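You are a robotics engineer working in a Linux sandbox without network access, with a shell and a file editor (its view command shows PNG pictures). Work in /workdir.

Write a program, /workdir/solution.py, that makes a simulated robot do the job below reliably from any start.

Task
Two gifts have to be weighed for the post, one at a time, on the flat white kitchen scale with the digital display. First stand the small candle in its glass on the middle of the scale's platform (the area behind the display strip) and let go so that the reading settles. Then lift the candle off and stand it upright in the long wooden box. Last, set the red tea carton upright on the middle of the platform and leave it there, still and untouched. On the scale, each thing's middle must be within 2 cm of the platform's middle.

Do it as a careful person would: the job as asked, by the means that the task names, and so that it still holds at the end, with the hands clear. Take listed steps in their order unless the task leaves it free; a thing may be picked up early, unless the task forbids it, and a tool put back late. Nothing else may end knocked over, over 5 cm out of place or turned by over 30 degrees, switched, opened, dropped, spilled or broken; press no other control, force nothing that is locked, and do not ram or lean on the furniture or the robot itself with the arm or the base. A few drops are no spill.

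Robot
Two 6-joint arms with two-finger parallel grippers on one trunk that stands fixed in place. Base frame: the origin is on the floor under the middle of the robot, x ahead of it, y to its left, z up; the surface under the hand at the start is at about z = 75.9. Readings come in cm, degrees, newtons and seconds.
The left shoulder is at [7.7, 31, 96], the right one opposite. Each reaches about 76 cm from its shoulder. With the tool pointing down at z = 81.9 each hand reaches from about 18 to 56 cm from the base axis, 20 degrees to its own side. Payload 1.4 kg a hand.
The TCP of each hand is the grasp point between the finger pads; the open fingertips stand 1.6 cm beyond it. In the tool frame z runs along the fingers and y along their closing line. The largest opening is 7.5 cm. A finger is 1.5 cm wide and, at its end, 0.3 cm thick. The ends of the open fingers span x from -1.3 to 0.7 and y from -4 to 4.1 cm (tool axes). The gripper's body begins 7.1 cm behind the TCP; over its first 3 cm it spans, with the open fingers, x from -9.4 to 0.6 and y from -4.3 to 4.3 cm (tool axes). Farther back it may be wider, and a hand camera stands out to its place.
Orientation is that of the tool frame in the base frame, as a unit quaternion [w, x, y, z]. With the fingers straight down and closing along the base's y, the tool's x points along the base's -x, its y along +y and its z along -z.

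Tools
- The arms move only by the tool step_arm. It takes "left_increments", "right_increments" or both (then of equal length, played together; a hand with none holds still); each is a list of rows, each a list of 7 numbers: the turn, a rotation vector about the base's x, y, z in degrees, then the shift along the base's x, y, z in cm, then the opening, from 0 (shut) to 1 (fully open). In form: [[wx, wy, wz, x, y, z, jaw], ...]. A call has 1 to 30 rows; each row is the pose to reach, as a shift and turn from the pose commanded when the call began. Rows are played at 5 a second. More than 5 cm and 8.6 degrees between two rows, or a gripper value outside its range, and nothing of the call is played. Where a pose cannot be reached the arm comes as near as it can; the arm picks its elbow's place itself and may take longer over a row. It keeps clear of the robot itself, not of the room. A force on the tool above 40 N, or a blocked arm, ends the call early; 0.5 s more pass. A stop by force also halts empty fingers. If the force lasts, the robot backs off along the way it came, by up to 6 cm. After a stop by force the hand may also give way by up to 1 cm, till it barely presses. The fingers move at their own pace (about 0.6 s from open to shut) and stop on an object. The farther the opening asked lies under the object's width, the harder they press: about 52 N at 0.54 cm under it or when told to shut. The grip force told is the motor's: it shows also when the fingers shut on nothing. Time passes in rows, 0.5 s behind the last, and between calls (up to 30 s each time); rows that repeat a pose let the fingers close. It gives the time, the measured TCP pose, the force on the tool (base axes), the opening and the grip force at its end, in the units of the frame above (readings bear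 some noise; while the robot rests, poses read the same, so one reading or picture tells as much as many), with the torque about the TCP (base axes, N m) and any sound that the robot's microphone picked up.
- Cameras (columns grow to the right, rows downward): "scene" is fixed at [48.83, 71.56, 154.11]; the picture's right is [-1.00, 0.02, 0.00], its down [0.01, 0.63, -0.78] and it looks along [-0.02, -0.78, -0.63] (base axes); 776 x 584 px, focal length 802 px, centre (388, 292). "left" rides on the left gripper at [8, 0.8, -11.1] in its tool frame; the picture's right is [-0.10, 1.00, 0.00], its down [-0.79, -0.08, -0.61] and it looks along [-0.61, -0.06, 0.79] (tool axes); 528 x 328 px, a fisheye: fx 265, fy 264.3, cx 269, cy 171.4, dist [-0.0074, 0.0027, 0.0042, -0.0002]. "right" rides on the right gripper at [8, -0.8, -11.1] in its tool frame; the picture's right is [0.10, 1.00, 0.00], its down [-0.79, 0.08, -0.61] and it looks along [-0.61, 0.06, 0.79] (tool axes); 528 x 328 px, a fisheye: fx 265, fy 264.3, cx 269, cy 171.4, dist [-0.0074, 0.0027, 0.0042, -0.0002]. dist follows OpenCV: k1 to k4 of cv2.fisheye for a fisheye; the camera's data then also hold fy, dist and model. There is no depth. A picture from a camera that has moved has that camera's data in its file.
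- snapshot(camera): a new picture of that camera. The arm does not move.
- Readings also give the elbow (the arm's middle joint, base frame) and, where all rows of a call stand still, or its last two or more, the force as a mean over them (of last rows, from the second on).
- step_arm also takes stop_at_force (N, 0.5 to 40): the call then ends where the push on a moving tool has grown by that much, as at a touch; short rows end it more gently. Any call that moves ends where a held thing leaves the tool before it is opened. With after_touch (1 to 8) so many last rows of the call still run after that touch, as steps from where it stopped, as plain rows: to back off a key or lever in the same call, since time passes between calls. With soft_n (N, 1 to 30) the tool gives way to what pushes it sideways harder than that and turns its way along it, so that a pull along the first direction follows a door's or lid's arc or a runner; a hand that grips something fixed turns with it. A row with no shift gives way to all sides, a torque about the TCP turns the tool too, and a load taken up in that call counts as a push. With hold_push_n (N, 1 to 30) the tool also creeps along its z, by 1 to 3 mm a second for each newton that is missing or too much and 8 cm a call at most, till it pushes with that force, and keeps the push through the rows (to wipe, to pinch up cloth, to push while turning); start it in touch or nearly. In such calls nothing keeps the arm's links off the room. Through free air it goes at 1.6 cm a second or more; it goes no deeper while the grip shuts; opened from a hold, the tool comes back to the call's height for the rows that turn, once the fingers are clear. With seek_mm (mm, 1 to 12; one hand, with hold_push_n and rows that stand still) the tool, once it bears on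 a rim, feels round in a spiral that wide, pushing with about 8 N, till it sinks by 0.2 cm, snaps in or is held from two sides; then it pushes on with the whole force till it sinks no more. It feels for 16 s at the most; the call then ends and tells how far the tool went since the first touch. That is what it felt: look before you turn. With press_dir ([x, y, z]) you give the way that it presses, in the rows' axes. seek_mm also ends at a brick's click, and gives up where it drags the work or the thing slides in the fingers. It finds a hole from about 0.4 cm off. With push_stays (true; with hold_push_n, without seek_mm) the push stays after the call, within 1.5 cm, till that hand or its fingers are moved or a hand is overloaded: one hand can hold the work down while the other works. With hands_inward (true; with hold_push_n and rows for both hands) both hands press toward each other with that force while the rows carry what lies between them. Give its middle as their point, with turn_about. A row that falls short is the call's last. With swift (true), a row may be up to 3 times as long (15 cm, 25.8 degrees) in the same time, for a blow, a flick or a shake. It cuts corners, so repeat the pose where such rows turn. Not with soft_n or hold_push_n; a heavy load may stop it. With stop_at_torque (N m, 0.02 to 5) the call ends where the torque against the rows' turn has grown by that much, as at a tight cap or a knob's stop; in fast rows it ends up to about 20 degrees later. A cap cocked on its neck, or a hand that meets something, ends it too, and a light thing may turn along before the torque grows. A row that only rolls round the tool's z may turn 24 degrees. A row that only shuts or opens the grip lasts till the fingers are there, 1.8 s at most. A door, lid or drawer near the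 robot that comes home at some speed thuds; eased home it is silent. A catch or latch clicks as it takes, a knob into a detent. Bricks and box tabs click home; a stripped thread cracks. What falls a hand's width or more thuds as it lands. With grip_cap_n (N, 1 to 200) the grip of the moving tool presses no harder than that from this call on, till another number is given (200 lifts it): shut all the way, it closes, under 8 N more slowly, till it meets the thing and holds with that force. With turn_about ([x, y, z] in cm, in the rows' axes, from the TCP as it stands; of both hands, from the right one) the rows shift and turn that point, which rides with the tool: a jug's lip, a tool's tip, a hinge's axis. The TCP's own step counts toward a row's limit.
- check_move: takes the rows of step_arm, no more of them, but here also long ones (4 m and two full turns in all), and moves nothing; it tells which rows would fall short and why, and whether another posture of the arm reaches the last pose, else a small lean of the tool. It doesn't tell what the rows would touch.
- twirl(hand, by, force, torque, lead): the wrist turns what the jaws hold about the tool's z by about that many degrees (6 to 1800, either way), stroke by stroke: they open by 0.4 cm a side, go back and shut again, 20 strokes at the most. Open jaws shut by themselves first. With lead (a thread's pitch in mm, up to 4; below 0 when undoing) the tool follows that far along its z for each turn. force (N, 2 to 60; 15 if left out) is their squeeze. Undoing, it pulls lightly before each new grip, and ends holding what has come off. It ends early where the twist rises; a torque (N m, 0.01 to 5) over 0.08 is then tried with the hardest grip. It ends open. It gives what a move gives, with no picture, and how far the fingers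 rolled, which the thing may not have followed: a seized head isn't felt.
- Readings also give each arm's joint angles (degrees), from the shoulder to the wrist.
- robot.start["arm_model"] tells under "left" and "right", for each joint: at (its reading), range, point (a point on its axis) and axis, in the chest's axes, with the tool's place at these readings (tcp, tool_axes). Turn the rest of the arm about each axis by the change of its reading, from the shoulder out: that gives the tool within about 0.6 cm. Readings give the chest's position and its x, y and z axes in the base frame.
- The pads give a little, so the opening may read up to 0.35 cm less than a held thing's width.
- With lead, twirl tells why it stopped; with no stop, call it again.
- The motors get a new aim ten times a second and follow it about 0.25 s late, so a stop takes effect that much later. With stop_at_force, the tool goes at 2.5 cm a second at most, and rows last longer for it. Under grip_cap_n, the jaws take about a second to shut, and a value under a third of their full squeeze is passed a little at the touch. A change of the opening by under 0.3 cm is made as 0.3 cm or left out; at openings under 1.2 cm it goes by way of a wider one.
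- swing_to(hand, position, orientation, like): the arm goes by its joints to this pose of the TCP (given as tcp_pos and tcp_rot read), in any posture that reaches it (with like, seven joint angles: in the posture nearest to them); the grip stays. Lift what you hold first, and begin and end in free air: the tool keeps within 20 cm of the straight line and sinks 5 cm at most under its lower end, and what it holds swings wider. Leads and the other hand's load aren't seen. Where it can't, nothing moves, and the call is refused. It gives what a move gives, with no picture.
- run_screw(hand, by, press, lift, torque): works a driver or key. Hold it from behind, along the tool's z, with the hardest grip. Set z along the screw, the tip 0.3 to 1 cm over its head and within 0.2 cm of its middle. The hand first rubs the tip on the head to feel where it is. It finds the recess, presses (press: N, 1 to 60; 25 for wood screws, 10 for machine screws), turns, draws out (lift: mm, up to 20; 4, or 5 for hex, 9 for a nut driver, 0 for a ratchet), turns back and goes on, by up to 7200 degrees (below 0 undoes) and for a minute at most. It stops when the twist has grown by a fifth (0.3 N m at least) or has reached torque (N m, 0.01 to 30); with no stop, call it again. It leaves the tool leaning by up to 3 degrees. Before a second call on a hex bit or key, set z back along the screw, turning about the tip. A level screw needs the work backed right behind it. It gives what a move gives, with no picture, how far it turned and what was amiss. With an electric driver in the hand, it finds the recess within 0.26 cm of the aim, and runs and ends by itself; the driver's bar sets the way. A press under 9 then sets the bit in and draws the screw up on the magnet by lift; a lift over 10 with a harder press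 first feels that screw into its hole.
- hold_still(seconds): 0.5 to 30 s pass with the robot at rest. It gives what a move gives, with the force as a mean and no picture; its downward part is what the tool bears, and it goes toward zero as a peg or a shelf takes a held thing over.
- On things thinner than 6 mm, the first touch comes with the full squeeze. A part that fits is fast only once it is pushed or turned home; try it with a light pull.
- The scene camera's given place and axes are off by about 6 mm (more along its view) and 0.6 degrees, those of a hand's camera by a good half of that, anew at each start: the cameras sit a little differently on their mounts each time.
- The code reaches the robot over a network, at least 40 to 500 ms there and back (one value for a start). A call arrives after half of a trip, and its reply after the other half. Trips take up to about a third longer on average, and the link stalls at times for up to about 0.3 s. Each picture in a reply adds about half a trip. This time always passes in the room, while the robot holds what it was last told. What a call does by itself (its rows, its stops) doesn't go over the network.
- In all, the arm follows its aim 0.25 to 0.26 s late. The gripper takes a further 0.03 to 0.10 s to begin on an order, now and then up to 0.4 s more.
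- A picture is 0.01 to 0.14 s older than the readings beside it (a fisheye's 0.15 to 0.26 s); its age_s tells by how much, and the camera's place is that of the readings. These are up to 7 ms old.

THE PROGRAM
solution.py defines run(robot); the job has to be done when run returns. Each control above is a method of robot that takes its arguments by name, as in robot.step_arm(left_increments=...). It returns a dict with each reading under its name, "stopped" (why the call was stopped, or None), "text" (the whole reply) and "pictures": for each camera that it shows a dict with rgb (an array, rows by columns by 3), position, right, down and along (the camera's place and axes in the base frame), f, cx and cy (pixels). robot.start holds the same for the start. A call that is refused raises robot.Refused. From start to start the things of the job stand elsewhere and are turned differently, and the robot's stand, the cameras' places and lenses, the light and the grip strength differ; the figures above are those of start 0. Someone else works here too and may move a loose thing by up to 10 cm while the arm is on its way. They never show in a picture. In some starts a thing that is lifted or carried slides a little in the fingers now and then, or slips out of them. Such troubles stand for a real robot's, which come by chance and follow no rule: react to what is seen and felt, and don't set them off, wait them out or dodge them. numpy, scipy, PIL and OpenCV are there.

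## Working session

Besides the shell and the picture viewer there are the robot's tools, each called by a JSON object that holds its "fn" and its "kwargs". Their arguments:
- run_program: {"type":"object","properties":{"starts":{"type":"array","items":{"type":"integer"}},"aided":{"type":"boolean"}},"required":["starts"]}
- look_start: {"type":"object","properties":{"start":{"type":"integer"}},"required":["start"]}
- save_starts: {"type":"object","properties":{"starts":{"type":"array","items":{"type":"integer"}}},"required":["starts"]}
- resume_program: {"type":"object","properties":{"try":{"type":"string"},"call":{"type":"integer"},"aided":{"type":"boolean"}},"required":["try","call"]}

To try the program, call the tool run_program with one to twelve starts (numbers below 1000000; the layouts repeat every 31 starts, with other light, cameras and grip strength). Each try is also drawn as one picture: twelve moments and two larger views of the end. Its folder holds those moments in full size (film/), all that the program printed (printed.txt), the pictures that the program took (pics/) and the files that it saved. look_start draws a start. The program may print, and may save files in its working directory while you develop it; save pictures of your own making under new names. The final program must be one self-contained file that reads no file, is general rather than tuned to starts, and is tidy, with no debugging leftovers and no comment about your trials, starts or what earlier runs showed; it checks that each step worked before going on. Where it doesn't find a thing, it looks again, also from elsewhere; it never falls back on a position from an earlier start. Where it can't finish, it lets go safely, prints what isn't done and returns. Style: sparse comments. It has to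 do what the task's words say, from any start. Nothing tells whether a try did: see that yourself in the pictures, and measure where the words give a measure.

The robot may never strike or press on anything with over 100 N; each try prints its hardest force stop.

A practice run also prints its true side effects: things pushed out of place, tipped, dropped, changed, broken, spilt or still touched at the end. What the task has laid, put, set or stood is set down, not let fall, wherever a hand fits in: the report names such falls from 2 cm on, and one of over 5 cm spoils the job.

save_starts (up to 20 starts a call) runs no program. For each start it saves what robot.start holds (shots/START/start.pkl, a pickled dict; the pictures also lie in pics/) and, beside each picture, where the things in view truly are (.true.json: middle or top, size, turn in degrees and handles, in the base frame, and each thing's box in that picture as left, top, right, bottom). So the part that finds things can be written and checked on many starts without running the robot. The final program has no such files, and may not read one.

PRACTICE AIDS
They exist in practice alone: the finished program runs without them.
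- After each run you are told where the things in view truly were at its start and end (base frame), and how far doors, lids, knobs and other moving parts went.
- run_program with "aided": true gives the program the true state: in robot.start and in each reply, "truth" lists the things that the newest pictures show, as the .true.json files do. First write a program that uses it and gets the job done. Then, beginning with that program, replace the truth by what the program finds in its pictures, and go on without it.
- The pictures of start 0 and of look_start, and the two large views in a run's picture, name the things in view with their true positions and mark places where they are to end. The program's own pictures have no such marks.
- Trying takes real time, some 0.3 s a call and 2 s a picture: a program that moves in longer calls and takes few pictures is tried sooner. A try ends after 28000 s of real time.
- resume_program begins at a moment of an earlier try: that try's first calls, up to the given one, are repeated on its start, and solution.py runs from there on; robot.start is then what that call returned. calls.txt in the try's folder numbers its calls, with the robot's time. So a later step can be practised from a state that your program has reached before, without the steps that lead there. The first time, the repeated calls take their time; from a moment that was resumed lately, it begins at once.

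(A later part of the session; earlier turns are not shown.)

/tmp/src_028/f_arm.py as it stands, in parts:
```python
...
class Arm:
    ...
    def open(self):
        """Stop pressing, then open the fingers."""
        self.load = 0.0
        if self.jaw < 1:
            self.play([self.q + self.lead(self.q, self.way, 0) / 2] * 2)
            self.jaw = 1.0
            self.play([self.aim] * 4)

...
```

```bash
cd /workdir; cat src/a_geometry.py src/b_shapes.py
```

```text
"""Weigh the candle, stand it in the wooden box, then leave the tea carton on the scale.

Lengths are in cm and angles in degrees, in the robot's base frame. Things are found by fitting
their outlines to the pictures; the same fits calibrate the cameras and the arms' joints.
"""
import copy
import itertools
from contextlib import suppress
from dataclasses import dataclass

import cv2
import numpy as np
from scipy.spatial.transform import Rotation

TABLE = 76.0
UP = np.array([0.0, 0.0, 1.0])
SIDES = {"left": 1, "right": -1}
FULL_OPENING = 7.5


class Setback(Exception):
    """The present attempt has gone wrong and has to be made again."""


class NoWay(Setback):
    """Nothing can be planned from what is known now."""


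# ---------------------------------------------------------------- geometry

def length(v):
    return np.sqrt(np.sum(np.square(v), axis=-1))


def unit(v):
    v = np.asarray(v, float)
    return v / (length(v)[..., None] + 1e-12)


def turn(rotvec):
    return cv2.Rodrigues(np.radians(np.asarray(rotvec, float)))[0]


def turn_between(start, end):
    return Rotation.from_matrix(end @ start.T).as_rotvec(degrees=True)


def about_z(angle):
    c, s = np.cos(np.radians(angle)), np.sin(np.radians(angle))
    return np.array([[c, -s, 0], [s, c, 0], [0, 0, 1]])


def bearing(v):
    return float(np.degrees(np.arctan2(v[1], v[0])))


def wrap(angle, period=360):
    return (angle + period / 2) % period - period / 2


def square_grid(reach, step):
    ticks = np.arange(-(reach // step), reach // step + 1) * step
    return np.array(list(itertools.product(ticks, ticks)))


@dataclass
class Pose:
    pos: np.ndarray
    rot: np.ndarray

    def __matmul__(self, other):
        return Pose(self.pos + self.rot @ other.pos, self.rot @ other.rot)

    def inverse(self):
        return Pose(-self.pos @ self.rot, self.rot.T)

    def place(self, points):
        return np.asarray(points, float) @ self.rot.T + self.pos

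    def local(self, points):
        return (np.asarray(points, float) - self.pos) @ self.rot

    def shifted(self, by):
        return Pose(self.pos + by, self.rot)

    def at_height(self, z):
        return self.shifted(UP * (z - self.pos[2]))

    def toward(self, other, share):
        return Pose(self.pos + share * (other.pos - self.pos),
                    turn(share * turn_between(self.rot, other.rot)) @ self.rot)


def upright(x, y, z, yaw=0.0):
    return Pose(np.array([x, y, z], float), about_z(yaw))


def tool_pose(pos, yaw, pitch):
    """Fingers raised by pitch from straight down, toward the bearing yaw; closing line level."""
    return Pose(np.array(pos, float), about_z(yaw) @ turn([0, 180 - pitch, 0]))


@dataclass(frozen=True)
class Block:
    """An upright solid with rounded corners, in its thing's frame."""
    half_x: float
    half_y: float
    corner: float
    low: float
    high: float
    x: float = 0.0
    y: float = 0.0

    def least_half(self):
        return min(self.half_x, self.half_y)

    def beside(self, p):
        """Level distance from the block's sides, below 0 inside them."""
        dx = np.abs(p[..., 0] - self.x) - self.half_x + self.corner
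        dy = np.abs(p[..., 1] - self.y) - self.half_y + self.corner
        return np.hypot(np.maximum(dx, 0), np.maximum(dy, 0)) + np.minimum(np.maximum(dx, dy), 0) - self.corner

    def distance(self, p):
        side, over = self.beside(p), np.maximum(p[..., 2] - self.high, self.low - p[..., 2])
        return np.hypot(np.maximum(side, 0), np.maximum(over, 0)) + np.minimum(np.maximum(side, over), 0)

    def surface(self):
        """Points all over the block."""
        points = np.array([(self.x + x * self.half_x, self.y + y * self.half_y, z) for x, y in square_grid(1, 0.5)
                           for z in np.linspace(self.low, self.high, 3)])
        points[:, :2] -= unit(points[:, :2]) * np.maximum(self.beside(points), 0)[:, None]
        return points

    def crossed(self, points, eye):
        """Whether the line from each point to the eye passes through the block."""
        middle = np.array([self.x, self.y, (self.low + self.high) / 2])
        half = np.array([self.half_x, self.half_y, (self.high - self.low) / 2])
        ray = eye - points + 1e-9
        a, b = (middle - half - points) / ray, (middle + half - points) / ray
        enter, leave = np.maximum(np.minimum(a, b).max(1), 0), np.minimum(np.maximum(a, b).min(1), 1)
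        within = enter[:, None] + np.outer(leave - enter, np.linspace(0, 1, 7))
        return (enter < leave) & (self.beside(points[:, None] + within[..., None] * ray[:, None]).min(1) < 0.01)


def drum(radius, low, high):
    return Block(radius, radius, radius, low, high)


# ---------------------------------------------------------------- what the things look like
# An outline has one row per edge point: place, direction, a point on its inner side, and the
# Lab colour direction in which the inner side differs from the outer (zeros: any).

ANY = (0, 0, 0)
WHITER = (1.0, 0, -0.7)
DARKER = (-1.0, 0, 0)
LIGHTER = (1.0, 0, 0)
GREENER = (-0.5, -1.0, 0.7)
REDDER = (0, 1.0, 0)
YELLOWER = (0, 0.2, 1.0)
WAXIER = (0, 0.8, 1.5)
BLUER = (0.2, -0.8, -1.2)


def edge_rows(points, directions, inside, tint):
    rows = np.empty((len(points), 12))
    rows[:, :3], rows[:, 3:6], rows[:, 6:9], rows[:, 9:] = points, unit(directions), inside, tint
    return rows


def placed_rows(pose, rows):
    return np.c_[pose.place(rows[:, :3]), rows[:, 3:6] @ pose.rot.T, pose.place(rows[:, 6:9]), rows[:, 9:]]


def line(a, b, inside, tint, step=0.8):
    a, b = np.array(a, float), np.array(b, float)
    count = max(2, round(length(b - a) / step))
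    return edge_rows(a + np.outer((np.arange(count) + 0.5) / count, b - a), b - a, inside, tint)


def arc(centre, rx, ry, start, end, count, inside, tint):
    a = np.radians(start + (end - start) * (np.arange(count) + 0.5) / count)
    return edge_rows(np.c_[rx * np.cos(a), ry * np.sin(a), 0 * a] + centre,
                     np.c_[-rx * np.sin(a), ry * np.cos(a), 0 * a], inside, tint)


def panel(centre, half_x, half_y, corner, tint, step=0.8):
    parts = []
    for k in range(4):
        rot = about_z(90 * k)
        out, wide = (half_x, half_y) if k % 2 == 0 else (half_y, half_x)
        parts.append(line(centre + rot @ [out, corner - wide, 0], centre + rot @ [out, wide - corner, 0],
                          centre, tint, step))
        if corner:
            parts.append(arc(centre + rot @ [out - corner, wide - corner, 0], corner, corner,
                             90 * k, 90 * k + 90, 4, centre, tint))
    return np.vstack(parts)


def prism(eye, rings, tint, near_top=ANY, far_top=ANY, foot=(None, None), step=0.8):
    """Edges in view of a stack of rectangles, each (half length, half width, height)."""
    v = np.array([[[x, y, z], [-x, y, z], [-x, -y, z], [x, -y, z]] for x, y, z in rings])
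    normals = np.cross(np.roll(v, -1, 1)[:-1] - v[:-1], v[1:] - v[:-1])
    facing = np.sum(normals * (eye - v[:-1]), -1) > 0
    middle = v.mean((0, 1))
    parts = []
    for i in range(4):
        j = (i + 1) % 4
        if facing[0, i]:
            parts.append(line(v[0, i], v[0, j], v[1].mean(0), foot[i % 2] or tint, step))
        if facing[-1, i]:
            parts.append(line(v[-1, i], v[-1, j], (v[-2, i] + v[-2, j]) / 2, near_top, step))
        elif eye[2] > v[-1, 0, 2]:
            parts.append(line(v[-1, i], v[-1, j], middle, far_top, step))
        for k in range(len(v) - 1):
            if facing[k, i] != facing[k, i - 1]:
                parts.append(line(v[k, i], v[k + 1, i], middle, tint, step))
            if k and facing[k, i] != facing[k - 1, i]:
                parts.append(line(v[k, i], v[k, j], middle, tint, step))
    return np.vstack(parts) if parts else np.empty((0, 12))


def cone(eye, low, high, tint, crease=None, count=10):
    """Silhouette of a round solid between two rings, each (radius, height)."""
    (r0, z0), (r1, z1) = low, high
    radius_at_eye = r0 + (r1 - r0) * (eye[2] - z0) / (z1 - z0)
    half = np.degrees(np.arccos(np.clip(radius_at_eye / (length(eye[:2]) + 1e-6), -0.97, 0.97)))
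    near = bearing(eye)
    middle = UP * (z0 + z1) / 2
    parts = [arc(UP * z0, r0, r0, near - half, near + half, count, middle, tint)]
    if eye[2] > z1:
        parts.append(arc(UP * z1, r1, r1, near + half, near + 360 - half, count, middle, tint))
    if eye[2] <= z1 or crease:
        inside, side_tint = (middle, tint) if eye[2] <= z1 else (UP * z1, crease)
        parts.append(arc(UP * z1, r1, r1, near - half, near + half, count, inside, side_tint))
    for angle in (near - half, near + half):
        out = about_z(angle)[:, 0]
        parts.append(line(out * r0 + UP * z0, out * r1 + UP * z1, middle, tint, 5 / count))
    return np.vstack(parts)


SCALE_HEIGHT = 1.8
PLATFORM_MIDDLE = (0, 1.8, SCALE_HEIGHT)
BOX_FLOOR, BOX_HEIGHT, BOX_INSIDE = 0.7, 9.0, (12.3, 6.3)
TRAY_HEIGHT, TRAY_AXES = 0.8, (21.3, 14.2)
CANDLE_RADIUS, CANDLE_HEIGHT = 3.5, 6.6
CARTON_HEIGHT = 7.8
SCALE_RIM = panel(UP * 1.59, 8.52, 11.06, 2.2, WHITER)
SCALE_DISPLAY = panel(np.array([0, -8.62, SCALE_HEIGHT]), 2.98, 1.15, 0, GREENER, 0.6)
SCALE_BUTTON = arc([5.5, -8.6, 2.0], 0.95, 0.95, 0, 360, 12, [5.5, -8.6, 2.0], DARKER)
SCALE_FACE = np.vstack([SCALE_RIM, SCALE_DISPLAY, SCALE_BUTTON])
TRAY_EDGE = arc(UP * 0.63, 21.3, 14.23, 0, 360, 64, UP * 0.7, BLUER)


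def box_outline(eye):
    return prism(eye, [(12.83, 6.86, 0), (12.83, 6.86, 9.03)], YELLOWER, far_top=YELLOWER, step=1.0)


def carton_outline(eye):
    return prism(eye, [(6.8, 3.12, 0), (6.71, 3.04, 4.21), (6.36, 2.53, 7.92)], REDDER, near_top=REDDER,
                 foot=(REDDER, ANY), step=0.6)


def candle_outline(eye):
    """The wax alone, for the glass hardly shows."""
    return cone(eye, (3.05, 0.21), (3.16, 4.12), WAXIER, crease=LIGHTER, count=12)


def shaker_outline(eye):
    """The dark cap alone."""
    return cone(eye, (2, 6.73), (2, 8.32), DARKER, count=8)


def lamp_outline(eye):
    return np.vstack([cone(eye, (3.69, 0.1), (0.6, 3.03), WAXIER),
                      cone(eye, (6.18, 15.15), (4.38, 25.86), WHITER, count=6)])


def napkins_outline(eye):
    parts = [prism(eye, [(5.71, 1.5, 0.6), (5.71, 1.5, 13.52)], ANY)]
    if abs(eye[1]) > 4:
        y = np.sign(eye[1]) * 2.3
        plate = [(-4.9, y, 0.2), (-3.4, y, 8.6), (-2, y, 10), (2, y, 10), (3.4, y, 8.6), (4.9, y, 0.2)]
        parts += [line(a, b, (0, y, 5), ANY) for a, b in zip(plate, plate[1:])]
    return np.vstack(parts)


def finger_outline(opening):
    """The fingers' silhouette in their own camera, from the pad's far edge over the tip to the back."""
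    knots = np.array([(-2.8, -0.06, -1.9), (-0.75, -0.02, 1.2), (0.35, 0.05, 1.56), (0.35, 0.33, 1.56),
                      (0.65, 0.33, 0.1), (0.65, 0.66, -1.65), (0.65, 1.66, -4.0)]) + [0, opening / 2, 0]
    parts = []
    for points in (knots, knots * [1, -1, 1]):
        inside = points[3] - [0, 0, 2.5] + np.sign(points[3, 1]) * np.array([0, 0.1, 0])
        parts += [line(a, b, inside, DARKER, length(b - a) / 6) for a, b in zip(points, points[1:])]
    return np.vstack(parts)


@dataclass(frozen=True)
class Kind:
    outline: object
    blocks: tuple
    period: int = 0
    least_fit: float = 0.35
    least_evidence: float = 0.2
    misfit: float = 0.06
    colour: str = ""
    colour_at: tuple = (0, 0, 0)
    colour_spread: tuple = (1.5, 1.5, 1.5)


BOX_WALLS = tuple(Block(13, 0.35, 0, 0, BOX_HEIGHT, y=y) for y in (-6.65, 6.65)) + \
    tuple(Block(0.35, 7, 0, 0, BOX_HEIGHT, x=x) for x in (-12.65, 12.65))
BOX_HULL = Block(13, 7, 0, 0, BOX_HEIGHT)
FINGERS = Kind(finger_outline, (), least_fit=0.6, misfit=0.02)
SHAKER = Kind(shaker_outline, (drum(2.4, 0, 8.5),), least_fit=0.4, least_evidence=0.3, misfit=0.15,
              colour="black", colour_at=(0, 0, 7.7), colour_spread=(1, 1, 0.3))
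KINDS = {
    "scale": Kind(lambda eye: SCALE_FACE, (Block(8.5, 11, 2, 0, SCALE_HEIGHT),), 360,
                  colour="white", colour_at=(0, 0, SCALE_HEIGHT), colour_spread=(5, 5, 0)),
    "box": Kind(box_outline, BOX_WALLS + (Block(13, 7, 0, 0, BOX_FLOOR),), 180, least_fit=0.4, misfit=0.08,
                colour="wood", colour_at=(0, 0, 5), colour_spread=(4, 4, 3)),
    "carton": Kind(carton_outline, (Block(7, 3.3, 0, 0, CARTON_HEIGHT),), 180, least_fit=0.4, misfit=0.08,
                   colour="red", colour_at=(0, 0, 3), colour_spread=(3, 3, 2)),
    "tray": Kind(lambda eye: TRAY_EDGE, (Block(*TRAY_AXES, 14, 0, TRAY_HEIGHT),), 180, least_evidence=0.12, misfit=0.1),
    "lamp": Kind(lamp_outline, (drum(6, 15, 26), drum(0.6, 0, 16), drum(4, 0, 2.5)), least_fit=0.3, misfit=0.25,
                 colour="white", colour_at=(0, 0, 21), colour_spread=(3, 3, 3)),
    "shaker": SHAKER,
    "second shaker": SHAKER,
    "napkins": Kind(napkins_outline, (Block(5.9, 1.7, 0.7, 0, 13.9), Block(5, 2.4, 0, 0, 10)), 180, misfit=0.25,
                    colour="white", colour_at=(0, 0, 8), colour_spread=(1, 1, 4)),
    "candle": Kind(candle_outline, (drum(CANDLE_RADIUS, 0, CANDLE_HEIGHT),), least_fit=0.3, least_evidence=0.25,
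                   misfit=0.05, colour="wax", colour_at=(0, 0, 2.5)),
}
# What may be stood on: (name, half sizes, squareness of its edge, height).
SUPPORTS = (("tray", TRAY_AXES, 2, TRAY_HEIGHT), ("scale", (8.5, 11), 20, SCALE_HEIGHT),
            ("box", BOX_INSIDE, 20, BOX_FLOOR))


def may_overlap(one, other):
    """Whether one of two things may stand on the other."""
    flat = {one, other} & {"tray", "scale", "box"}
    gifts = {one, other} & {"candle", "carton"}
    return len(flat) == 1 and ("tray" in flat or bool(gifts))


def keeps_off(name, pose, other, places):
    """Whether a thing at this pose leaves room for another at these places."""
    return KINDS[name].blocks[-1].beside(pose.local(places)) > KINDS[other].blocks[-1].least_half() - 1.5
```

```bash
cd /workdir; cat mont.py | head -40; python3 - <<'E'
from PIL import Image, ImageDraw
import glob
d='runs/028_start510/pics/'
names=['089_scene','102_scene','105_scene','112_scene','115_scene','120_scene']
W=Image.new('RGB',(3*520,2*400))
for i,n in enumerate(names):
    im=Image.open(d+n+'.png').crop((200,100,590,400)).resize((520,400),Image.LANCZOS)
    ImageDraw.Draw(im).text((4,4),n,fill=(255,0,0))
    W.paste(im,((i%3)*520,(i//3)*400))
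W.save('/tmp/m510.png')
E
```

```text
import sys,cv2,numpy as np
def mont(files,out,cols,scale=1.0,labels=None):
    ims=[]
    for i,f in enumerate(files):
        im=cv2.imread(f) if isinstance(f,str) else f
        im=cv2.resize(im,None,fx=scale,fy=scale,interpolation=cv2.INTER_AREA if scale<1 else cv2.INTER_CUBIC)
        if labels: cv2.putText(im,str(labels[i]),(4,18),0,0.6,(0,255,255),2)
        ims.append(im)
    h=max(i.shape[0] for i in ims); w=max(i.shape[1] for i in ims)
    rows=(len(ims)+cols-1)//cols
    M=np.zeros((rows*h,cols*w,3),np.uint8)
    for i,im in enumerate(ims): M[i//cols*h:i//cols*h+im.shape[0],i%cols*w:i%cols*w+im.shape[1]]=im
    cv2.imwrite(out,M)
```

View /tmp/m510.png

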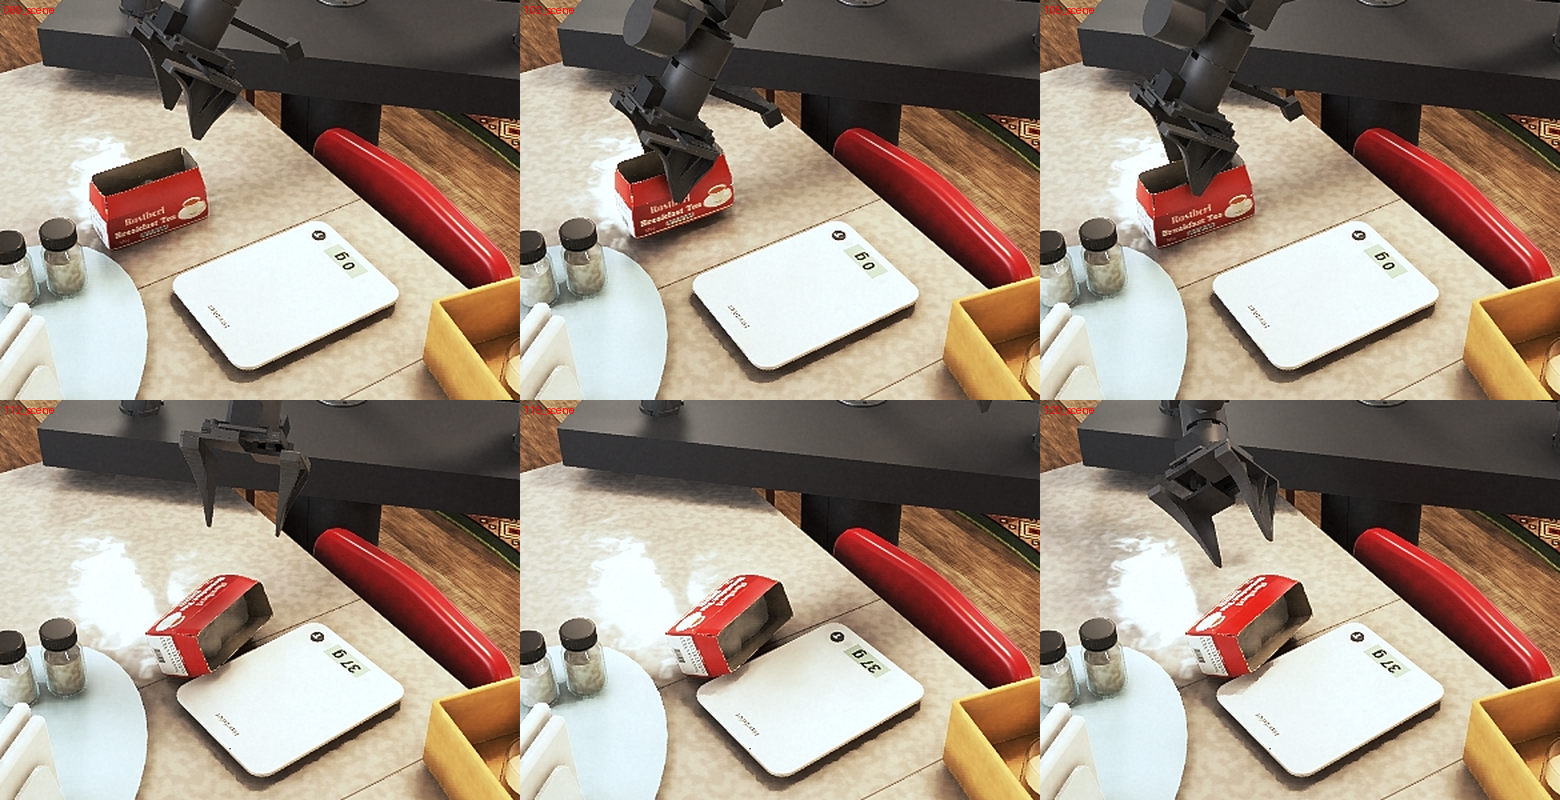

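```bash
cd /workdir; cat runs/028_start510/pics/102_scene.json | head -c 600; echo; cat runs/028_start510/pics/104_left.json | head -c 900; echo; sed -n 1,100p runs/028_start510/calls.txt | awk '{printf "%s %s %s | ", $1,$2,$4} END{print ""}'; ls runs/028_start510/film
```

```text
{"position": [130.27, 18.14, 148.99], "right": [-0.2191, 0.9757, 0.0], "down": [0.6437, 0.1446, -0.7515], "along": [-0.7333, -0.1647, -0.6597], "f": 671.1, "cx": 388.0, "cy": 292.0, "age_s": 0.035}
{"position": [37.04, -6.25, 88.65], "right": [0.7912, 0.6075, 0.0704], "down": [0.0983, -0.2399, 0.9658], "along": [0.6035, -0.7573, -0.2496], "f": 265.0, "cx": 269.0, "cy": 171.4, "fy": 264.3, "dist": [-0.0074, 0.0027, 0.0042, -0.0002], "model": "fisheye", "age_s": 0.194}
1 3.9 step_arm | 2 7.1 step_arm | 3 7.3 snapshot | 4 11.6 step_arm | 5 11.8 snapshot | 6 14.3 step_arm | 7 14.5 snapshot | 8 18.7 step_arm | 9 22.8 step_arm | 10 23.0 snapshot | 11 25.5 step_arm | 12 25.7 snapshot | 13 29.9 step_arm | 14 65.6 step_arm | 15 65.9 snapshot | 16 66.2 snapshot | 17 70.1 step_arm | 18 70.3 snapshot | 19 73.0 step_arm | 20 73.2 snapshot | 21 75.8 step_arm | 22 76.1 snapshot | 23 78.5 step_arm | 24 80.7 step_arm | 25 80.9 snapshot | 26 81.2 snapshot | 27 86.9 step_arm | 28 87.1 snapshot | 29 87.4 snapshot | 30 90.7 step_arm | 31 92.5 step_arm | 32 93.6 step_arm | 33 95.3 step_arm | 34 98.7 step_arm | 35 98.9 snapshot | 36 99.2 snapshot | 37 107.5 step_arm | 38 112.2 hold_still | 39 112.4 snapshot | 40 112.8 snapshot | 41 127.0 step_arm | 42 127.2 snapshot | 43 127.5 snapshot | 44 131.4 step_arm | 45 131.7 snapshot | 46 134.8 step_arm | 47 135.0 snapshot | 48 138.1 step_arm | 49 138.3 snapshot | 50 141.1 step_arm | 51 143.1 step_arm | 52 143.3 snapshot | 53 143.6 snapshot | 54 151.4 step_arm | 55 151.6 snapshot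 | 56 151.9 snapshot | 57 157.4 step_arm | 58 159.1 step_arm | 59 160.3 step_arm | 60 162.0 step_arm | 61 165.4 step_arm | 62 165.6 snapshot | 63 167.4 hold_still | 64 167.7 snapshot | 65 168.0 snapshot | 66 175.1 step_arm | 67 175.3 snapshot | 68 175.6 snapshot | 69 177.4 snapshot | 70 177.7 snapshot | 71 182.4 step_arm | 72 182.6 snapshot | 73 183.0 snapshot | 74 186.9 step_arm | 75 187.2 snapshot | 76 190.1 step_arm | 77 191.2 step_arm | 78 192.4 step_arm | 79 192.6 snapshot | 80 195.5 step_arm | 81 195.7 snapshot | 82 198.7 step_arm | 83 200.6 step_arm | 84 200.8 snapshot | 85 201.2 snapshot | 86 205.3 step_arm | 87 205.5 snapshot | 88 205.8 snapshot | 89 215.6 step_arm | 90 216.7 step_arm | 91 219.0 step_arm | 92 222.4 step_arm | 93 222.6 snapshot | 94 223.0 snapshot | 95 228.5 step_arm | 96 228.7 snapshot | 97 229.1 snapshot | 98 236.0 step_arm | 99 241.2 step_arm | 100 241.4 snapshot | 
00_0s.png
01_73s.png
02_108s.png
03_144s.png
04_196s.png
05_247s.png
06_300s.png
07_371s.png
08_397s.png
09_413s.png
10_436s.png
11_512s.png
```

```bash
cd /workdir; python3 - <<'E'
from PIL import Image, ImageDraw
d='runs/028_start510/pics/'
names=['091_left','095_left','098_left','101_left','104_left','111_left']
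W=Image.new('RGB',(3*528,2*328))
for i,n in enumerate(names):
    im=Image.open(d+n+'.png')
    ImageDraw.Draw(im).text((4,4),n,fill=(255,0,0))
    W.paste(im,((i%3)*528,(i//3)*328))
W.save('/tmp/m510b.png')
E
```

```text
(no output)
```

View /tmp/m510b.png

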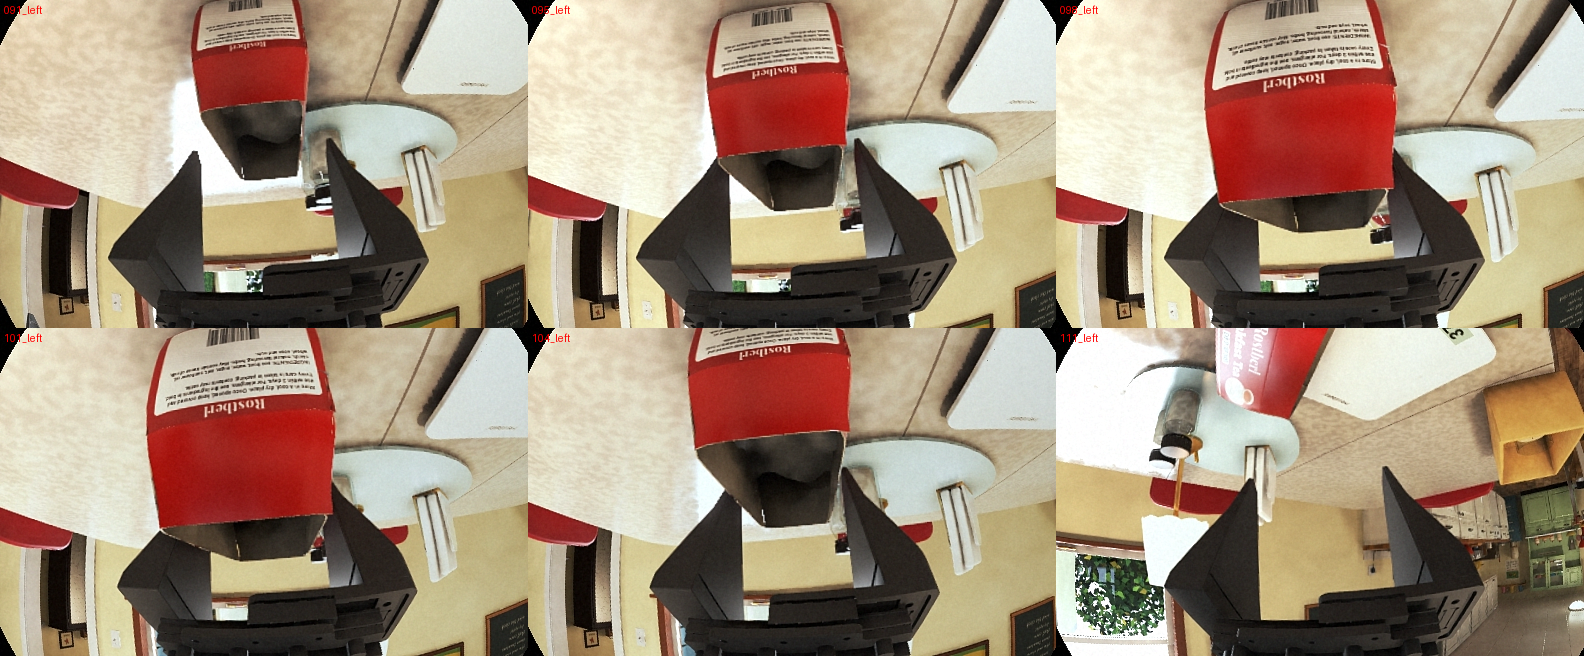

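```bash
cd /workdir; grep -l "left the tool" runs/*/dev.txt runs/*/printed.txt 2>/dev/null | tr '\n' ' '; echo; for f in $(grep -l "left the tool" runs/0[12]*/dev.txt); do echo "== $f"; grep -A22 "STOPPED" $f | grep -E "STOPPED|grip_width|grasp_force" | cut -c1-140 | tr '\n' ' ' | cut -c1-700; echo; done | head -80
```

```text
runs/005_start1/dev.txt runs/006_start1/dev.txt runs/007_start1/dev.txt runs/008_start11/dev.txt runs/008_start15/dev.txt runs/008_start3/dev.txt runs/008_start5/dev.txt runs/008_start7/dev.txt runs/009_start17/dev.txt runs/009_start19/dev.txt runs/009_start7/dev.txt runs/010_start22/dev.txt runs/011_start28/dev.txt runs/011_start59/dev.txt runs/013_start2/dev.txt runs/014_start17/dev.txt runs/014_start22/dev.txt runs/014_start28/dev.txt runs/014_start5/dev.txt runs/015_start1/dev.txt runs/015_start19/dev.txt runs/016_start1/dev.txt runs/016_start30/dev.txt runs/017_start106/dev.txt runs/017_start107/dev.txt runs/017_start109/dev.txt runs/017_start110/dev.txt runs/018_start105/dev.txt runs/018_start114/dev.txt runs/026_start408/dev.txt runs/027_start1/dev.txt runs/027_start3/dev.txt runs/006_start1/printed.txt runs/007_start1/printed.txt runs/008_start11/printed.txt runs/008_start15/printed.txt runs/008_start3/printed.txt runs/008_start5/printed.txt runs/008_start7/printed.txt runs/009_start17/printed.txt runs/009_start19/printed.txt runs/009_start7/printed.txt runs/010_start22/printed.txt runs/011_start28/printed.txt runs/011_start59/printed.txt runs/013_start2/printed.txt runs/014_start17/printed.txt runs/014_start22/printed.txt runs/014_start28/printed.txt runs/014_start5/printed.txt runs/015_start1/printed.txt runs/015_start19/printed.txt runs/016_start1/printed.txt runs/016_start30/printed.txt runs/017_start106/printed.txt runs/017_start107/printed.txt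 runs/017_start109/printed.txt runs/017_start110/printed.txt runs/018_start105/printed.txt runs/018_start114/printed.txt runs/019_start114/printed.txt runs/026_start408/printed.txt runs/027_start1/printed.txt runs/027_start3/printed.txt runs/028_start502/printed.txt runs/028_start505/printed.txt runs/028_start508/printed.txt runs/028_start509/printed.txt runs/028_start510/printed.txt 
== runs/010_start22/dev.txt
[26 t84] STOPPED time_s: 84.3 left_grip_width: 7.5 left_grasp_force: 0.0 right_grip_width: 7.5 right_grasp_force: 0.1 [150 t276] STOPPED time_s: 275.8 left_grip_width: 1.81 left_grasp_force: 0.0 right_grip_width: 7.5 right_grasp_force: 0.1 

== runs/011_start28/dev.txt
[27 t86] STOPPED time_s: 85.9 left_grip_width: 0.85 left_grasp_force: 0.1 right_grip_width: 7.51 right_grasp_force: 0.0 

== runs/011_start59/dev.txt
[32 t98] STOPPED time_s: 97.5 left_grip_width: 1.94 left_grasp_force: 0.1 right_grip_width: 7.51 right_grasp_force: 0.1 

== runs/013_start2/dev.txt
[142 t332] STOPPED time_s: 332.3 left_grip_width: 0.18 left_grasp_force: 0.0 right_grip_width: 7.49 right_grasp_force: 0.0 

== runs/014_start17/dev.txt
[123 t275] STOPPED time_s: 275.1 left_grip_width: 6.01 left_grasp_force: 8.3 right_grip_width: 7.5 right_grasp_force: 0.0 

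== runs/014_start22/dev.txt
[105 t232] STOPPED time_s: 232.4 left_grip_width: 7.5 left_grasp_force: 0.1 right_grip_width: 4.63 right_grasp_force: 0.1 

== runs/014_start28/dev.txt
[59 t173] STOPPED time_s: 172.8 left_grip_width: 7.51 left_grasp_force: 0.1 right_grip_width: 0.0 right_grasp_force: 0.0 [166 t444] STOPPED time_s: 444.5 left_grip_width: 7.51 left_grasp_force: 0.0 right_grip_width: 2.65 right_grasp_force: 0.2 

== runs/014_start5/dev.txt
[171 t410] STOPPED time_s: 409.6 left_grip_width: 3.58 left_grasp_force: 0.0 right_grip_width: 7.5 right_grasp_force: 0.0 

== runs/015_start1/dev.txt
[56 t137] STOPPED time_s: 136.8 left_grip_width: 7.49 left_grasp_force: 0.1 right_grip_width: 0.0 right_grasp_force: 38.3 

== runs/015_start19/dev.txt
[48 t132] STOPPED time_s: 131.9 left_grip_width: 7.49 left_grasp_force: 0.0 right_grip_width: 0.99 right_grasp_force: 0.0 

== runs/016_start1/dev.txt
[52 t146] STOPPED time_s: 146.5 left_grip_width: 2.08 left_grasp_force: 0.0 right_grip_width: 7.49 right_grasp_force: 0.0 [73 t191] STOPPED time_s: 190.7 left_grip_width: 0.0 left_grasp_force: 32.5 right_grip_width: 7.49 right_grasp_force: 0.0 

== runs/016_start30/dev.txt
[75 t180] STOPPED time_s: 179.5 left_grip_width: 7.5 left_grasp_force: 0.1 right_grip_width: 2.44 right_grasp_force: 0.1 [95 t218] STOPPED time_s: 217.6 left_grip_width: 7.5 left_grasp_force: 0.2 right_grip_width: 2.13 right_grasp_force: 0.1 [136 t290] STOPPED time_s: 289.8 left_grip_width: 7.5 left_grasp_force: 0.1 right_grip_width: 3.53 right_grasp_force: 0.2 

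== runs/017_start106/dev.txt
[24 t78] STOPPED time_s: 77.6 left_grip_width: 4.24 left_grasp_force: 0.0 right_grip_width: 7.5 right_grasp_force: 0.1 

== runs/017_start107/dev.txt
[79 t180] STOPPED time_s: 179.5 left_grip_width: 6.0 left_grasp_force: 9.9 right_grip_width: 7.5 right_grasp_force: 0.0 [98 t206] STOPPED time_s: 205.9 left_grip_width: 6.01 left_grasp_force: 8.2 right_grip_width: 7.5 right_grasp_force: 0.1 

== runs/017_start109/dev.txt
[27 t85] STOPPED time_s: 84.8 left_grip_width: 7.5 left_grasp_force: 0.0 right_grip_width: 0.41 right_grasp_force: 0.1 [43 t113] STOPPED time_s: 113.0 left_grip_width: 7.5 left_grasp_force: 0.0 right_grip_width: 3.91 right_grasp_force: 0.0 

== runs/017_start110/dev.txt
[58 t141] STOPPED time_s: 141.3 left_grip_width: 3.78 left_grasp_force: 0.1 right_grip_width: 7.5 right_grasp_force: 0.1 

== runs/018_start105/dev.txt
[88 t252] STOPPED time_s: 252.4 left_grip_width: 1.29 left_grasp_force: 0.0 right_grip_width: 7.49 right_grasp_force: 0.1 [141 t364] STOPPED time_s: 364.4 left_grip_width: 3.36 left_grasp_force: 0.3 right_grip_width: 7.49 right_grasp_force: 0.0 

== runs/018_start114/dev.txt
[77 t195] STOPPED time_s: 194.9 left_grip_width: 4.1 left_grasp_force: 0.6 right_grip_width: 7.51 right_grasp_force: 0.0 

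== runs/026_start408/dev.txt
[57 t145] STOPPED time_s: 145.4 left_grip_width: 0.66 left_grasp_force: 0.2 right_grip_width: 7.5 right_grasp_force: 0.2 

== runs/027_start1/dev.txt
[27 t88] STOPPED time_s: 87.9 left_grip_width: 5.25 left_grasp_force: 0.0 right_grip_width: 7.49 right_grasp_force: 0.1 

== runs/027_start3/dev.txt
[27 t84] STOPPED time_s: 83.5 left_grip_width: 7.49 left_grasp_force: 0.2 right_grip_width: 3.67 right_grasp_force: 0.1 
```

```bash
cd /workdir; for f in runs/028_*/printed.txt; do echo "== $f"; cut -c1-110 $f; done; cat dev/build.sh dev/final.sh; cat dev/replay.py | head -60
```

```text
== runs/028_start500/printed.txt
Setback: something has been moved
Setback: no arm can take the candle to the scale
Setback: no arm can take the candle to the scale
Setback: no arm can take the candle to the scale
Giving up: no arm can take the candle to the scale
Not done: the candle on the scale
Not done: the candle in the box
Not done: the carton on the scale
== runs/028_start501/printed.txt
Setback: something has been moved
== runs/028_start502/printed.txt
Setback: stopped in row 5 (left hand): the held thing left the tool; the commanded pose is now the measured on
Setback: something has been moved
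== runs/028_start503/printed.txt
== runs/028_start504/printed.txt
Setback: something has been moved
== runs/028_start505/printed.txt
Setback: stopped in row 10 (right hand): the held thing left the tool; the commanded pose is now the measured 
Setback: stopped in row 7 (left hand): the held thing left the tool; the commanded pose is now the measured on
Setback: stopped in row 11 (left hand): the held thing left the tool; the commanded pose is now the measured o
Setback: stopped in row 6 (left hand): the held thing left the tool; the commanded pose is now the measured on
Setback: stopped in row 6 (left hand): the held thing left the tool; the commanded pose is now the measured on
== runs/028_start506/printed.txt
== runs/028_start507/printed.txt
== runs/028_start508/printed.txt
Setback: stopped in row 5 (right hand): the held thing left the tool; the commanded pose is now the measured o
Setback: something has been moved
Setback: stopped in row 6 (left hand): the held thing left the tool; the commanded pose is now the measured on
Setback: stopped in row 6 (left hand): the held thing left the tool; the commanded pose is now the measured on
== runs/028_start509/printed.txt
Setback: the place is out of reach
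Setback: something has been moved
Setback: stopped in row 6 (right hand): the held thing left the tool; the commanded pose is now the measured o
== runs/028_start510/printed.txt
Setback: something has been moved
Setback: stopped in row 3 (left hand): the held thing left the tool; the commanded pose is now the measured on
Setback: stopped in row 27 (left hand): the held thing left the tool; the commanded pose is now the measured o
Setback: something has been moved
Setback: the carton is not where it was
Setback: the carton is not where it was
Setback: the carton is not where it was
Setback: the carton is not where it was
Setback: the carton is not where it was
Setback: the carton is not where it was
Giving up: the carton is not where it was
Not done: the carton on the scale
== runs/028_start511/printed.txt
Setback: something has been moved
#!/bin/bash
cd /workdir; (cat src/*.py dev/tail.py "$@") > solution.py; python3 -c "import ast;ast.parse(open('solution.py').read())"
#!/bin/bash
cd /workdir; cat src/*.py | grep -v '#DEV' > solution.py; python3 -c "import ast;ast.parse(open('solution.py').read())"
"""replay.py RUN : runs the try's own solution.py on its logged replies"""
import os; os.environ["OMP_NUM_THREADS"]=os.environ["OPENBLAS_NUM_THREADS"]="1"
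import sys,pickle,numpy as np
run=sys.argv[1]; L=pickle.load(open(f'/workdir/runs/{run}/log.pkl','rb')); os.makedirs('/tmp/rp',exist_ok=True); os.chdir('/tmp/rp')
G={}; exec(compile(open(f'/workdir/runs/{run}/solution.py').read(),'sol','exec'),G)
class Fake:
    start=L[0][1]; Refused=KeyError; i=0
    def __getattr__(s,k):
        def call(**kw):
            Fake.i+=1; assert L[Fake.i][0]==k,(Fake.i,k); return L[Fake.i][1]
        return call
if __name__=='__main__':
    job=G['Job'](G['Spy'](Fake()))
    try: job.do()
    except Exception:
        tb=sys.exc_info()[2]
        while tb.tb_next and tb.tb_frame.f_code.co_name!='rough_fit': tb=tb.tb_next
        v=tb.tb_frame.f_locals; print(Fake.i,sys.exc_info()[1],np.isfinite(v['slopes']).all(),np.isfinite(v['root']).all(),np.abs(v['slopes']).max(),np.abs(v['root']).max())
        pickle.dump(v['slopes'].reshape(-1,len(v['x']))@v['root'],open('/tmp/svd.pkl','wb'))
```

```bash
cd /workdir; grep -n -A60 "\[79 t180\] STOPPED" runs/017_start107/dev.txt | grep -v -E "^\S+-(left_|right_|chest|time)" | cut -c1-260 | head -60; echo ......; grep -A45 "\[123 t275\] STOPPED" runs/014_start17/dev.txt | grep -v -E "^(left_|right_|chest|time)" | cut -c1-260 | head -30; cat dev/tail.py
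```

```text
190:[79 t180] STOPPED time_s: 179.5
207-left joints allow a turn about the tool's z of: [120.0, -120.0]
210-stopped in row 6 (left hand): the held thing left the tool; the commanded pose is now the measured one
211-[79 t180] AGAIN stopped in row 6 (left hand): the held thing left the tool; the commanded pose is now the measured one
212-[81 t180]  view 35 left scale:0.82/0.4 carton:0.81/0.6 tray:0.71/0.3 second:0.61/0.4 napkin:0.58/0.5
213-[81 t180]  view 36 scene scale:0.78/0.9 box:0.72/1.0 carton:0.71/0.3 tray:0.78/0.5 lamp:0.42/1.0 napkin:0.42/1.0 candle:0.86/0.2
214-[81 t180]     scale true [55.83  3.57 76.9 ] tilt 0 err [-0.35  0.26 -0.  ] yaw 0.6 
215-[81 t180]     carton true [40.5 -9.5 79.9] tilt 0 err [-0.14  0.28  0.13] yaw 1.1 [-0.5  -0.17  0.21  1.35  0.01  2.03]
216-[81 t180]     candle true [66.2 31.  80. ] tilt 0 err [-0.64  0.48 -0.  ] yaw 0.0 
217-[82 t182]   follow left n=3 miss [ 0.06 -0.11  0.46] [ 0.  1.  1. -1.  0.  0.] [-0.01  0.42  0.21 -0.2   0.06  0.02] 6.0
218-[82 t182] down 0.5 [ 0.07 -0.11 -0.05]
219-[84 t184]   routes [ 15.94  79.82 113.74 278.21  24.87 175.69  18.4   41.11]
220-[85 t188]   follow left n=12 miss [ 0.08 -0.02  0.11] [ 1. -1.  1.  1.  1.  1.] [0.06 0.06 0.09 0.04 0.07 0.25] 7.5
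221-[87 t188]  view 37 left scale:0.80/0.5 carton:0.61/0.8 tray:0.50/0.6 lamp:0.78/0.1 shaker:0.59/1.0 second:0.83/0.6 napkin:0.51/0.5
222-[87 t188]  view 38 scene scale:0.78/0.9 box:0.72/1.0 carton:0.76/0.7 tray:0.78/0.5 lamp:0.42/1.0 napkin:0.41/1.0 candle:0.86/0.2
223-[87 t188]     scale true [55.83  3.57 76.9 ] tilt 0 err [-0.35  0.31 -0.01] yaw 0.6 
224-[87 t188]     carton true [40.7 -9.6 79.9] tilt 0 err [-0.35  0.26  0.01] yaw 0.9 
225-[87 t188]     candle true [66.2 31.  80. ] tilt 0 err [-0.66  0.49 -0.  ] yaw 0.0 
226-[87 t188] plan carton (np.float64(0.017304732754641713), Grasp(side='left', yaw=np.float64(314.86631551022185), pitch=30, hold=(4.8, 0), slope=60))
227-[87 t188]   routes [0.09 1.47 1.47 1.5  0.57 1.68 1.68 1.71 1.38 2.37 2.37 2.4   inf  inf  inf  inf]
228-[88 t191]   follow left n=3 miss [ 0.16 -0.01 -0.13] [ 1.  1.  1. -1.  0.  1.] [ 0.03 -0.37  0.26  0.01 -0.37 -0.2 ] 7.5
229-[90 t191]  view 39 left scale:0.80/0.6 carton:0.84/0.9 tray:0.52/0.5 lamp:0.84/0.1 shaker:0.57/1.0 second:0.76/0.6 napkin:0.46/0.3
230-[90 t191]  view 40 scene scale:0.78/0.9 box:0.72/1.0 carton:0.76/0.7 tray:0.78/0.5 lamp:0.40/1.0 napkin:0.41/1.0 candle:0.86/0.2
231-[90 t191]     scale true [55.83  3.57 76.9 ] tilt 0 err [-0.38  0.33 -0.01] yaw 0.6 
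232-[90 t191]     carton true [40.7 -9.6 79.9] tilt 0 err [-0.38  0.29  0.02] yaw 0.8 
233-[90 t191]     candle true [66.2 31.  80. ] tilt 0 err [-0.67  0.49 -0.  ] yaw 0.0 
234-[90 t191] off [ 0.12 -0.27 10.82]
235-[91 t196]   follow left n=9 miss [-0.19  0.12 -0.05] [-1.  1. -1. -1. -1. -1.] [-0.05  0.11 -0.13 -0.41  0.04 -0.15] 7.5
236-[92 t196]  view 41 left scale:0.83/0.5 carton:0.83/0.9 tray:0.54/0.4 shaker:0.69/1.0 second:0.64/0.6 napkin:0.43/0.2
237-[92 t196]     scale true [55.83  3.57 76.9 ] tilt 0 err [-0.4   0.35 -0.01] yaw 0.9 
238-[92 t196]     carton true [40.7 -9.6 79.9] tilt 0 err [-0.24  0.28  0.03] yaw 0.8 
239-[92 t196]     candle true [66.2 31.  80. ] tilt 0 err [-0.68  0.5  -0.  ] yaw 0.0 
240-[92 t196] off [-0.29  0.22  6.11]
241-[93 t199]   follow left n=6 miss [-0.    0.09 -0.12] [-1.  1. -1. -1.  1. -1.] [-0.04 -0.11 -0.02 -0.09 -0.28  0.19] 7.5
242-[94 t199]  view 42 left scale:0.81/0.4 carton:0.82/0.9 tray:0.66/0.3 shaker:0.66/1.0 napkin:0.43/0.2
243-[94 t199]     scale true [55.83  3.57 76.9 ] tilt 0 err [-0.41  0.33 -0.01] yaw 1.1 
244-[94 t199]     carton true [40.7 -9.6 79.9] tilt 0 err [-0.22  0.34  0.03] yaw 0.9 
245-[94 t199]     candle true [66.2 31.  80. ] tilt 0 err [-0.68  0.5  -0.  ] yaw 0.0 
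246-[94 t199] off [-0.09 -0.01  2.92]
247-[95 t201]   follow left n=6 miss [-0.04 -0.07 -0.08] [-1.  1. -1. -1. -1.  1.] [-0.13 -0.04 -0.18  0.37 -0.18 -0.11] 7.5
248-[96 t201]  view 43 left scale:0.78/0.4 carton:0.80/0.7 tray:0.67/0.3 napkin:0.51/0.1
249-[96 t201]     scale true [55.83  3.57 76.9 ] tilt 0 err [-0.45  0.3  -0.01] yaw 1.2 
250-[96 t201]     carton true [40.7 -9.6 79.9] tilt 0 err [-0.26  0.38  0.03] yaw 0.6 
......
[123 t275] STOPPED time_s: 275.1
left joints allow a turn about the tool's z of: [120.0, -120.0]
stopped in row 7 (left hand): the held thing left the tool; the commanded pose is now the measured one
[123 t275] AGAIN stopped in row 7 (left hand): the held thing left the tool; the commanded pose is now the measured one
[125 t275]  view 54 left scale:0.77/0.2 carton:0.83/0.6 tray:0.71/0.2
[125 t275]  view 55 scene scale:0.84/1.0 box:0.74/0.7 carton:0.68/0.8 tray:0.62/0.8 lamp:0.67/1.0 shaker:0.90/1.0 second:0.87/1.0 napkin:0.60/1.0 candle:0.63/1.0
[125 t275]     scale true [55.83  3.57 76.9 ] tilt 0 err [ 0.19 -0.66  0.01] yaw -1.8 
[125 t275]     carton true [44.  -6.1 79.9] tilt 0 err [-0.08 -0.27  0.16] yaw -2.0 [-0.78 -0.74 -0.59  2.43 -0.04  2.44]
[125 t275]     candle true [68.6 28.9 80. ] tilt 0 err [ 1.06 -1.05  0.01] yaw 0.0 
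[126 t278]   follow left n=3 miss [ 0.17 -0.18  0.57] [ 0.  1.  1. -1.  0.  0.] [-0.04  0.49  0.22  0.06 -0.06 -0.08] 6.01
[126 t278] down 0.5 [ 0.16 -0.19  0.08]
[128 t281]   routes [ 10.76  39.77 123.04 299.67  19.35  90.86  14.31  14.96]
[129 t285]   follow left n=12 miss [ 0.09 -0.29  0.39] [ 1. -1.  1.  1.  0.  1.] [-0.1   0.56 -0.37  1.04  0.35  0.04] 7.5
[131 t285]  view 56 left scale:0.80/0.4 carton:0.53/0.7 tray:0.49/0.6 lamp:0.81/0.5 shaker:0.70/0.7 second:0.54/1.0 napkin:0.48/0.3
[131 t285]  view 57 scene scale:0.83/1.0 box:0.74/0.7 carton:0.71/1.0 tray:0.62/0.8 lamp:0.66/1.0 shaker:0.90/1.0 second:0.88/1.0 napkin:0.58/1.0 candle:0.63/1.0
[131 t285]     scale true [55.83  3.57 76.9 ] tilt 0 err [ 0.2  -0.64  0.01] yaw -1.8 
[131 t285]     carton true [44.2 -6.3 79.9] tilt 0 err [-0.19 -0.28  0.01] yaw -1.9 
[131 t285]     candle true [68.6 28.9 80. ] tilt 0 err [ 1.05 -1.05  0.01] yaw 0.0 
[131 t285] plan carton (np.float64(0.21605628312339076), Grasp(side='left', yaw=np.float64(317.0642831377834), pitch=35, hold=(4.8, 0), slope=55))
[131 t285]   routes [0.15 1.56 1.56 1.59 0.6  1.68 1.68 1.71 1.35 2.25 2.25 2.28 1.5  2.4  2.4  2.43]
[132 t290]   follow left n=4 miss [-0.11  0.16 -0.28] [ 1.  1.  1. -1.  1.  1.] [ 0.09 -0.56  0.53 -1.02  0.12  0.13] 7.5
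[134 t290]  view 58 left scale:0.77/0.8 carton:0.85/0.9 tray:0.47/0.5 lamp:0.78/0.3 shaker:0.60/0.6 second:0.54/1.0
[134 t290]  view 59 scene scale:0.83/1.0 box:0.73/0.7 carton:0.72/0.9 tray:0.62/0.8 lamp:0.67/1.0 shaker:0.90/1.0 second:0.87/1.0 napkin:0.59/1.0 candle:0.62/1.0
[134 t290]     scale true [55.83  3.57 76.9 ] tilt 0 err [ 0.2  -0.64  0.  ] yaw -1.8 
[134 t290]     carton true [44.2 -6.3 79.9] tilt 0 err [-0.2  -0.28  0.01] yaw -2.0 
[134 t290]     candle true [68.6 28.9 80. ] tilt 0 err [ 1.05 -1.05  0.01] yaw 0.0 
[134 t290] off [-0.48 -0.07 10.83]
[135 t294]   follow left n=9 miss [-0.07 -0.11  0.07] [ 0.  1. -1. -1.  0. -1.] [-0.19 -0.19  0.61 -0.72 -0.19 -0.03] 7.5

# ================= development only
import pickle, time, traceback, os
np.set_printoptions(precision=2, suppress=True, linewidth=200)
cv2.setNumThreads(1)
_f = open('dev.txt', 'w'); LOG = []; TRUTH = {}; PICS = [0]; NOW = [0]
NAMES = {'jar candle': 'candle', 'tea box': 'carton', 'peg box': 'box'}
def note(*a): print('[%d t%.0f]' % (len(LOG) - 1, NOW[0]), *a, file=_f, flush=True)
class Spy:
    def __init__(s, robot): s.r = robot; s.start = robot.start; s.Refused = robot.Refused; LOG.append(('start', robot.start))
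    def __getattr__(s, k):
        def call(**kw):
            r = getattr(s.r, k)(**kw); r['kw'] = kw; LOG.append((k, r)); NOW[0] = r.get('time_s', NOW[0])
            if k == 'snapshot':
                for t in r.get('truth', []):
                    if t['name'] in NAMES and 'centre' in t: TRUTH[NAMES[t['name']]] = (np.array(t['centre']), t['yaw'], t['tilt'], len(LOG) - 1)
                    if t['name'] == 'kitchen scale pan': TRUTH['scale'] = (np.array(t['top']) - about_z(t['yaw']) @ [0, 1.8, .9], t['yaw'], 0, len(LOG) - 1)
            for key in r:
                if 'sound' in key or 'heard' in key: note('SOUND', r[key])
            return r
        return call
def report(job, views):
    w = job.world
    for v in views:
        note(' view', PICS[0], v.name, ' '.join(f'{n[:6]}:{m:.2f}/{s:.1f}' for n, (m, s) in v.matches.items()))
        S = 1.5 if v.name != 'scene' else 1; im = cv2.resize(v.rgb[..., ::-1].copy(), None, fx=S, fy=S, interpolation=cv2.INTER_CUBIC)
        for n in w.things:
            p = w.pose(n); rows = KINDS[n].outline(p.local(v.pose.pos)); P = p.place(rows[:, :3])
            for u in (v.project(P[w.unhidden(v, n, P)]) + .5) * S - .5: cv2.circle(im, tuple(np.clip(np.round(u * 8), -999, 99999).astype(int).tolist()), 8, (255, 0, 0), -1, cv2.LINE_AA, 3)
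        cv2.imwrite('v%02d.jpg' % PICS[0], im); PICS[0] += 1
    for n in NEEDED:
        if n in w.things:
            p = w.pose(n); c = p.place([0, 0, {'candle': 3.3, 'carton': 3.9, 'box': 4.5, 'scale': .9}[n]])
            if n in TRUTH and TRUTH[n][3] >= len(LOG) - 3:
                t = TRUTH[n]; note('   ', n, 'true', t[0], 'tilt', t[2], 'err', c - t[0], 'yaw %.1f' % (wrap(bearing(p.rot[:, 0]) - t[1], KINDS[n].period) if KINDS[n].period else 0), w.error(n) if n in w.holder else '')
            elif not TRUTH: note('   ', n, c, 'yaw %.1f' % bearing(p.rot[:, 0]), w.error(n) if n in w.holder else '')
_run = run
def run(robot):
    t = time.process_time()
    try: _run(Spy(robot))
    except Exception: note(traceback.format_exc()); print(traceback.format_exc()[-400:])
    finally: pickle.dump(LOG, open('log.pkl', 'wb')); print('calls', len(LOG), 'cpu %.0f' % (time.process_time() - t))
```

{"fn": "save_starts", "kwargs": {"starts": [510,500]}}

```text
shots/510: start.pkl, pics/000_scene.true.json, pics/000_right.true.json, pics/000_left.true.json
shots/500: start.pkl, pics/000_scene.true.json, pics/000_right.true.json, pics/000_left.true.json
```

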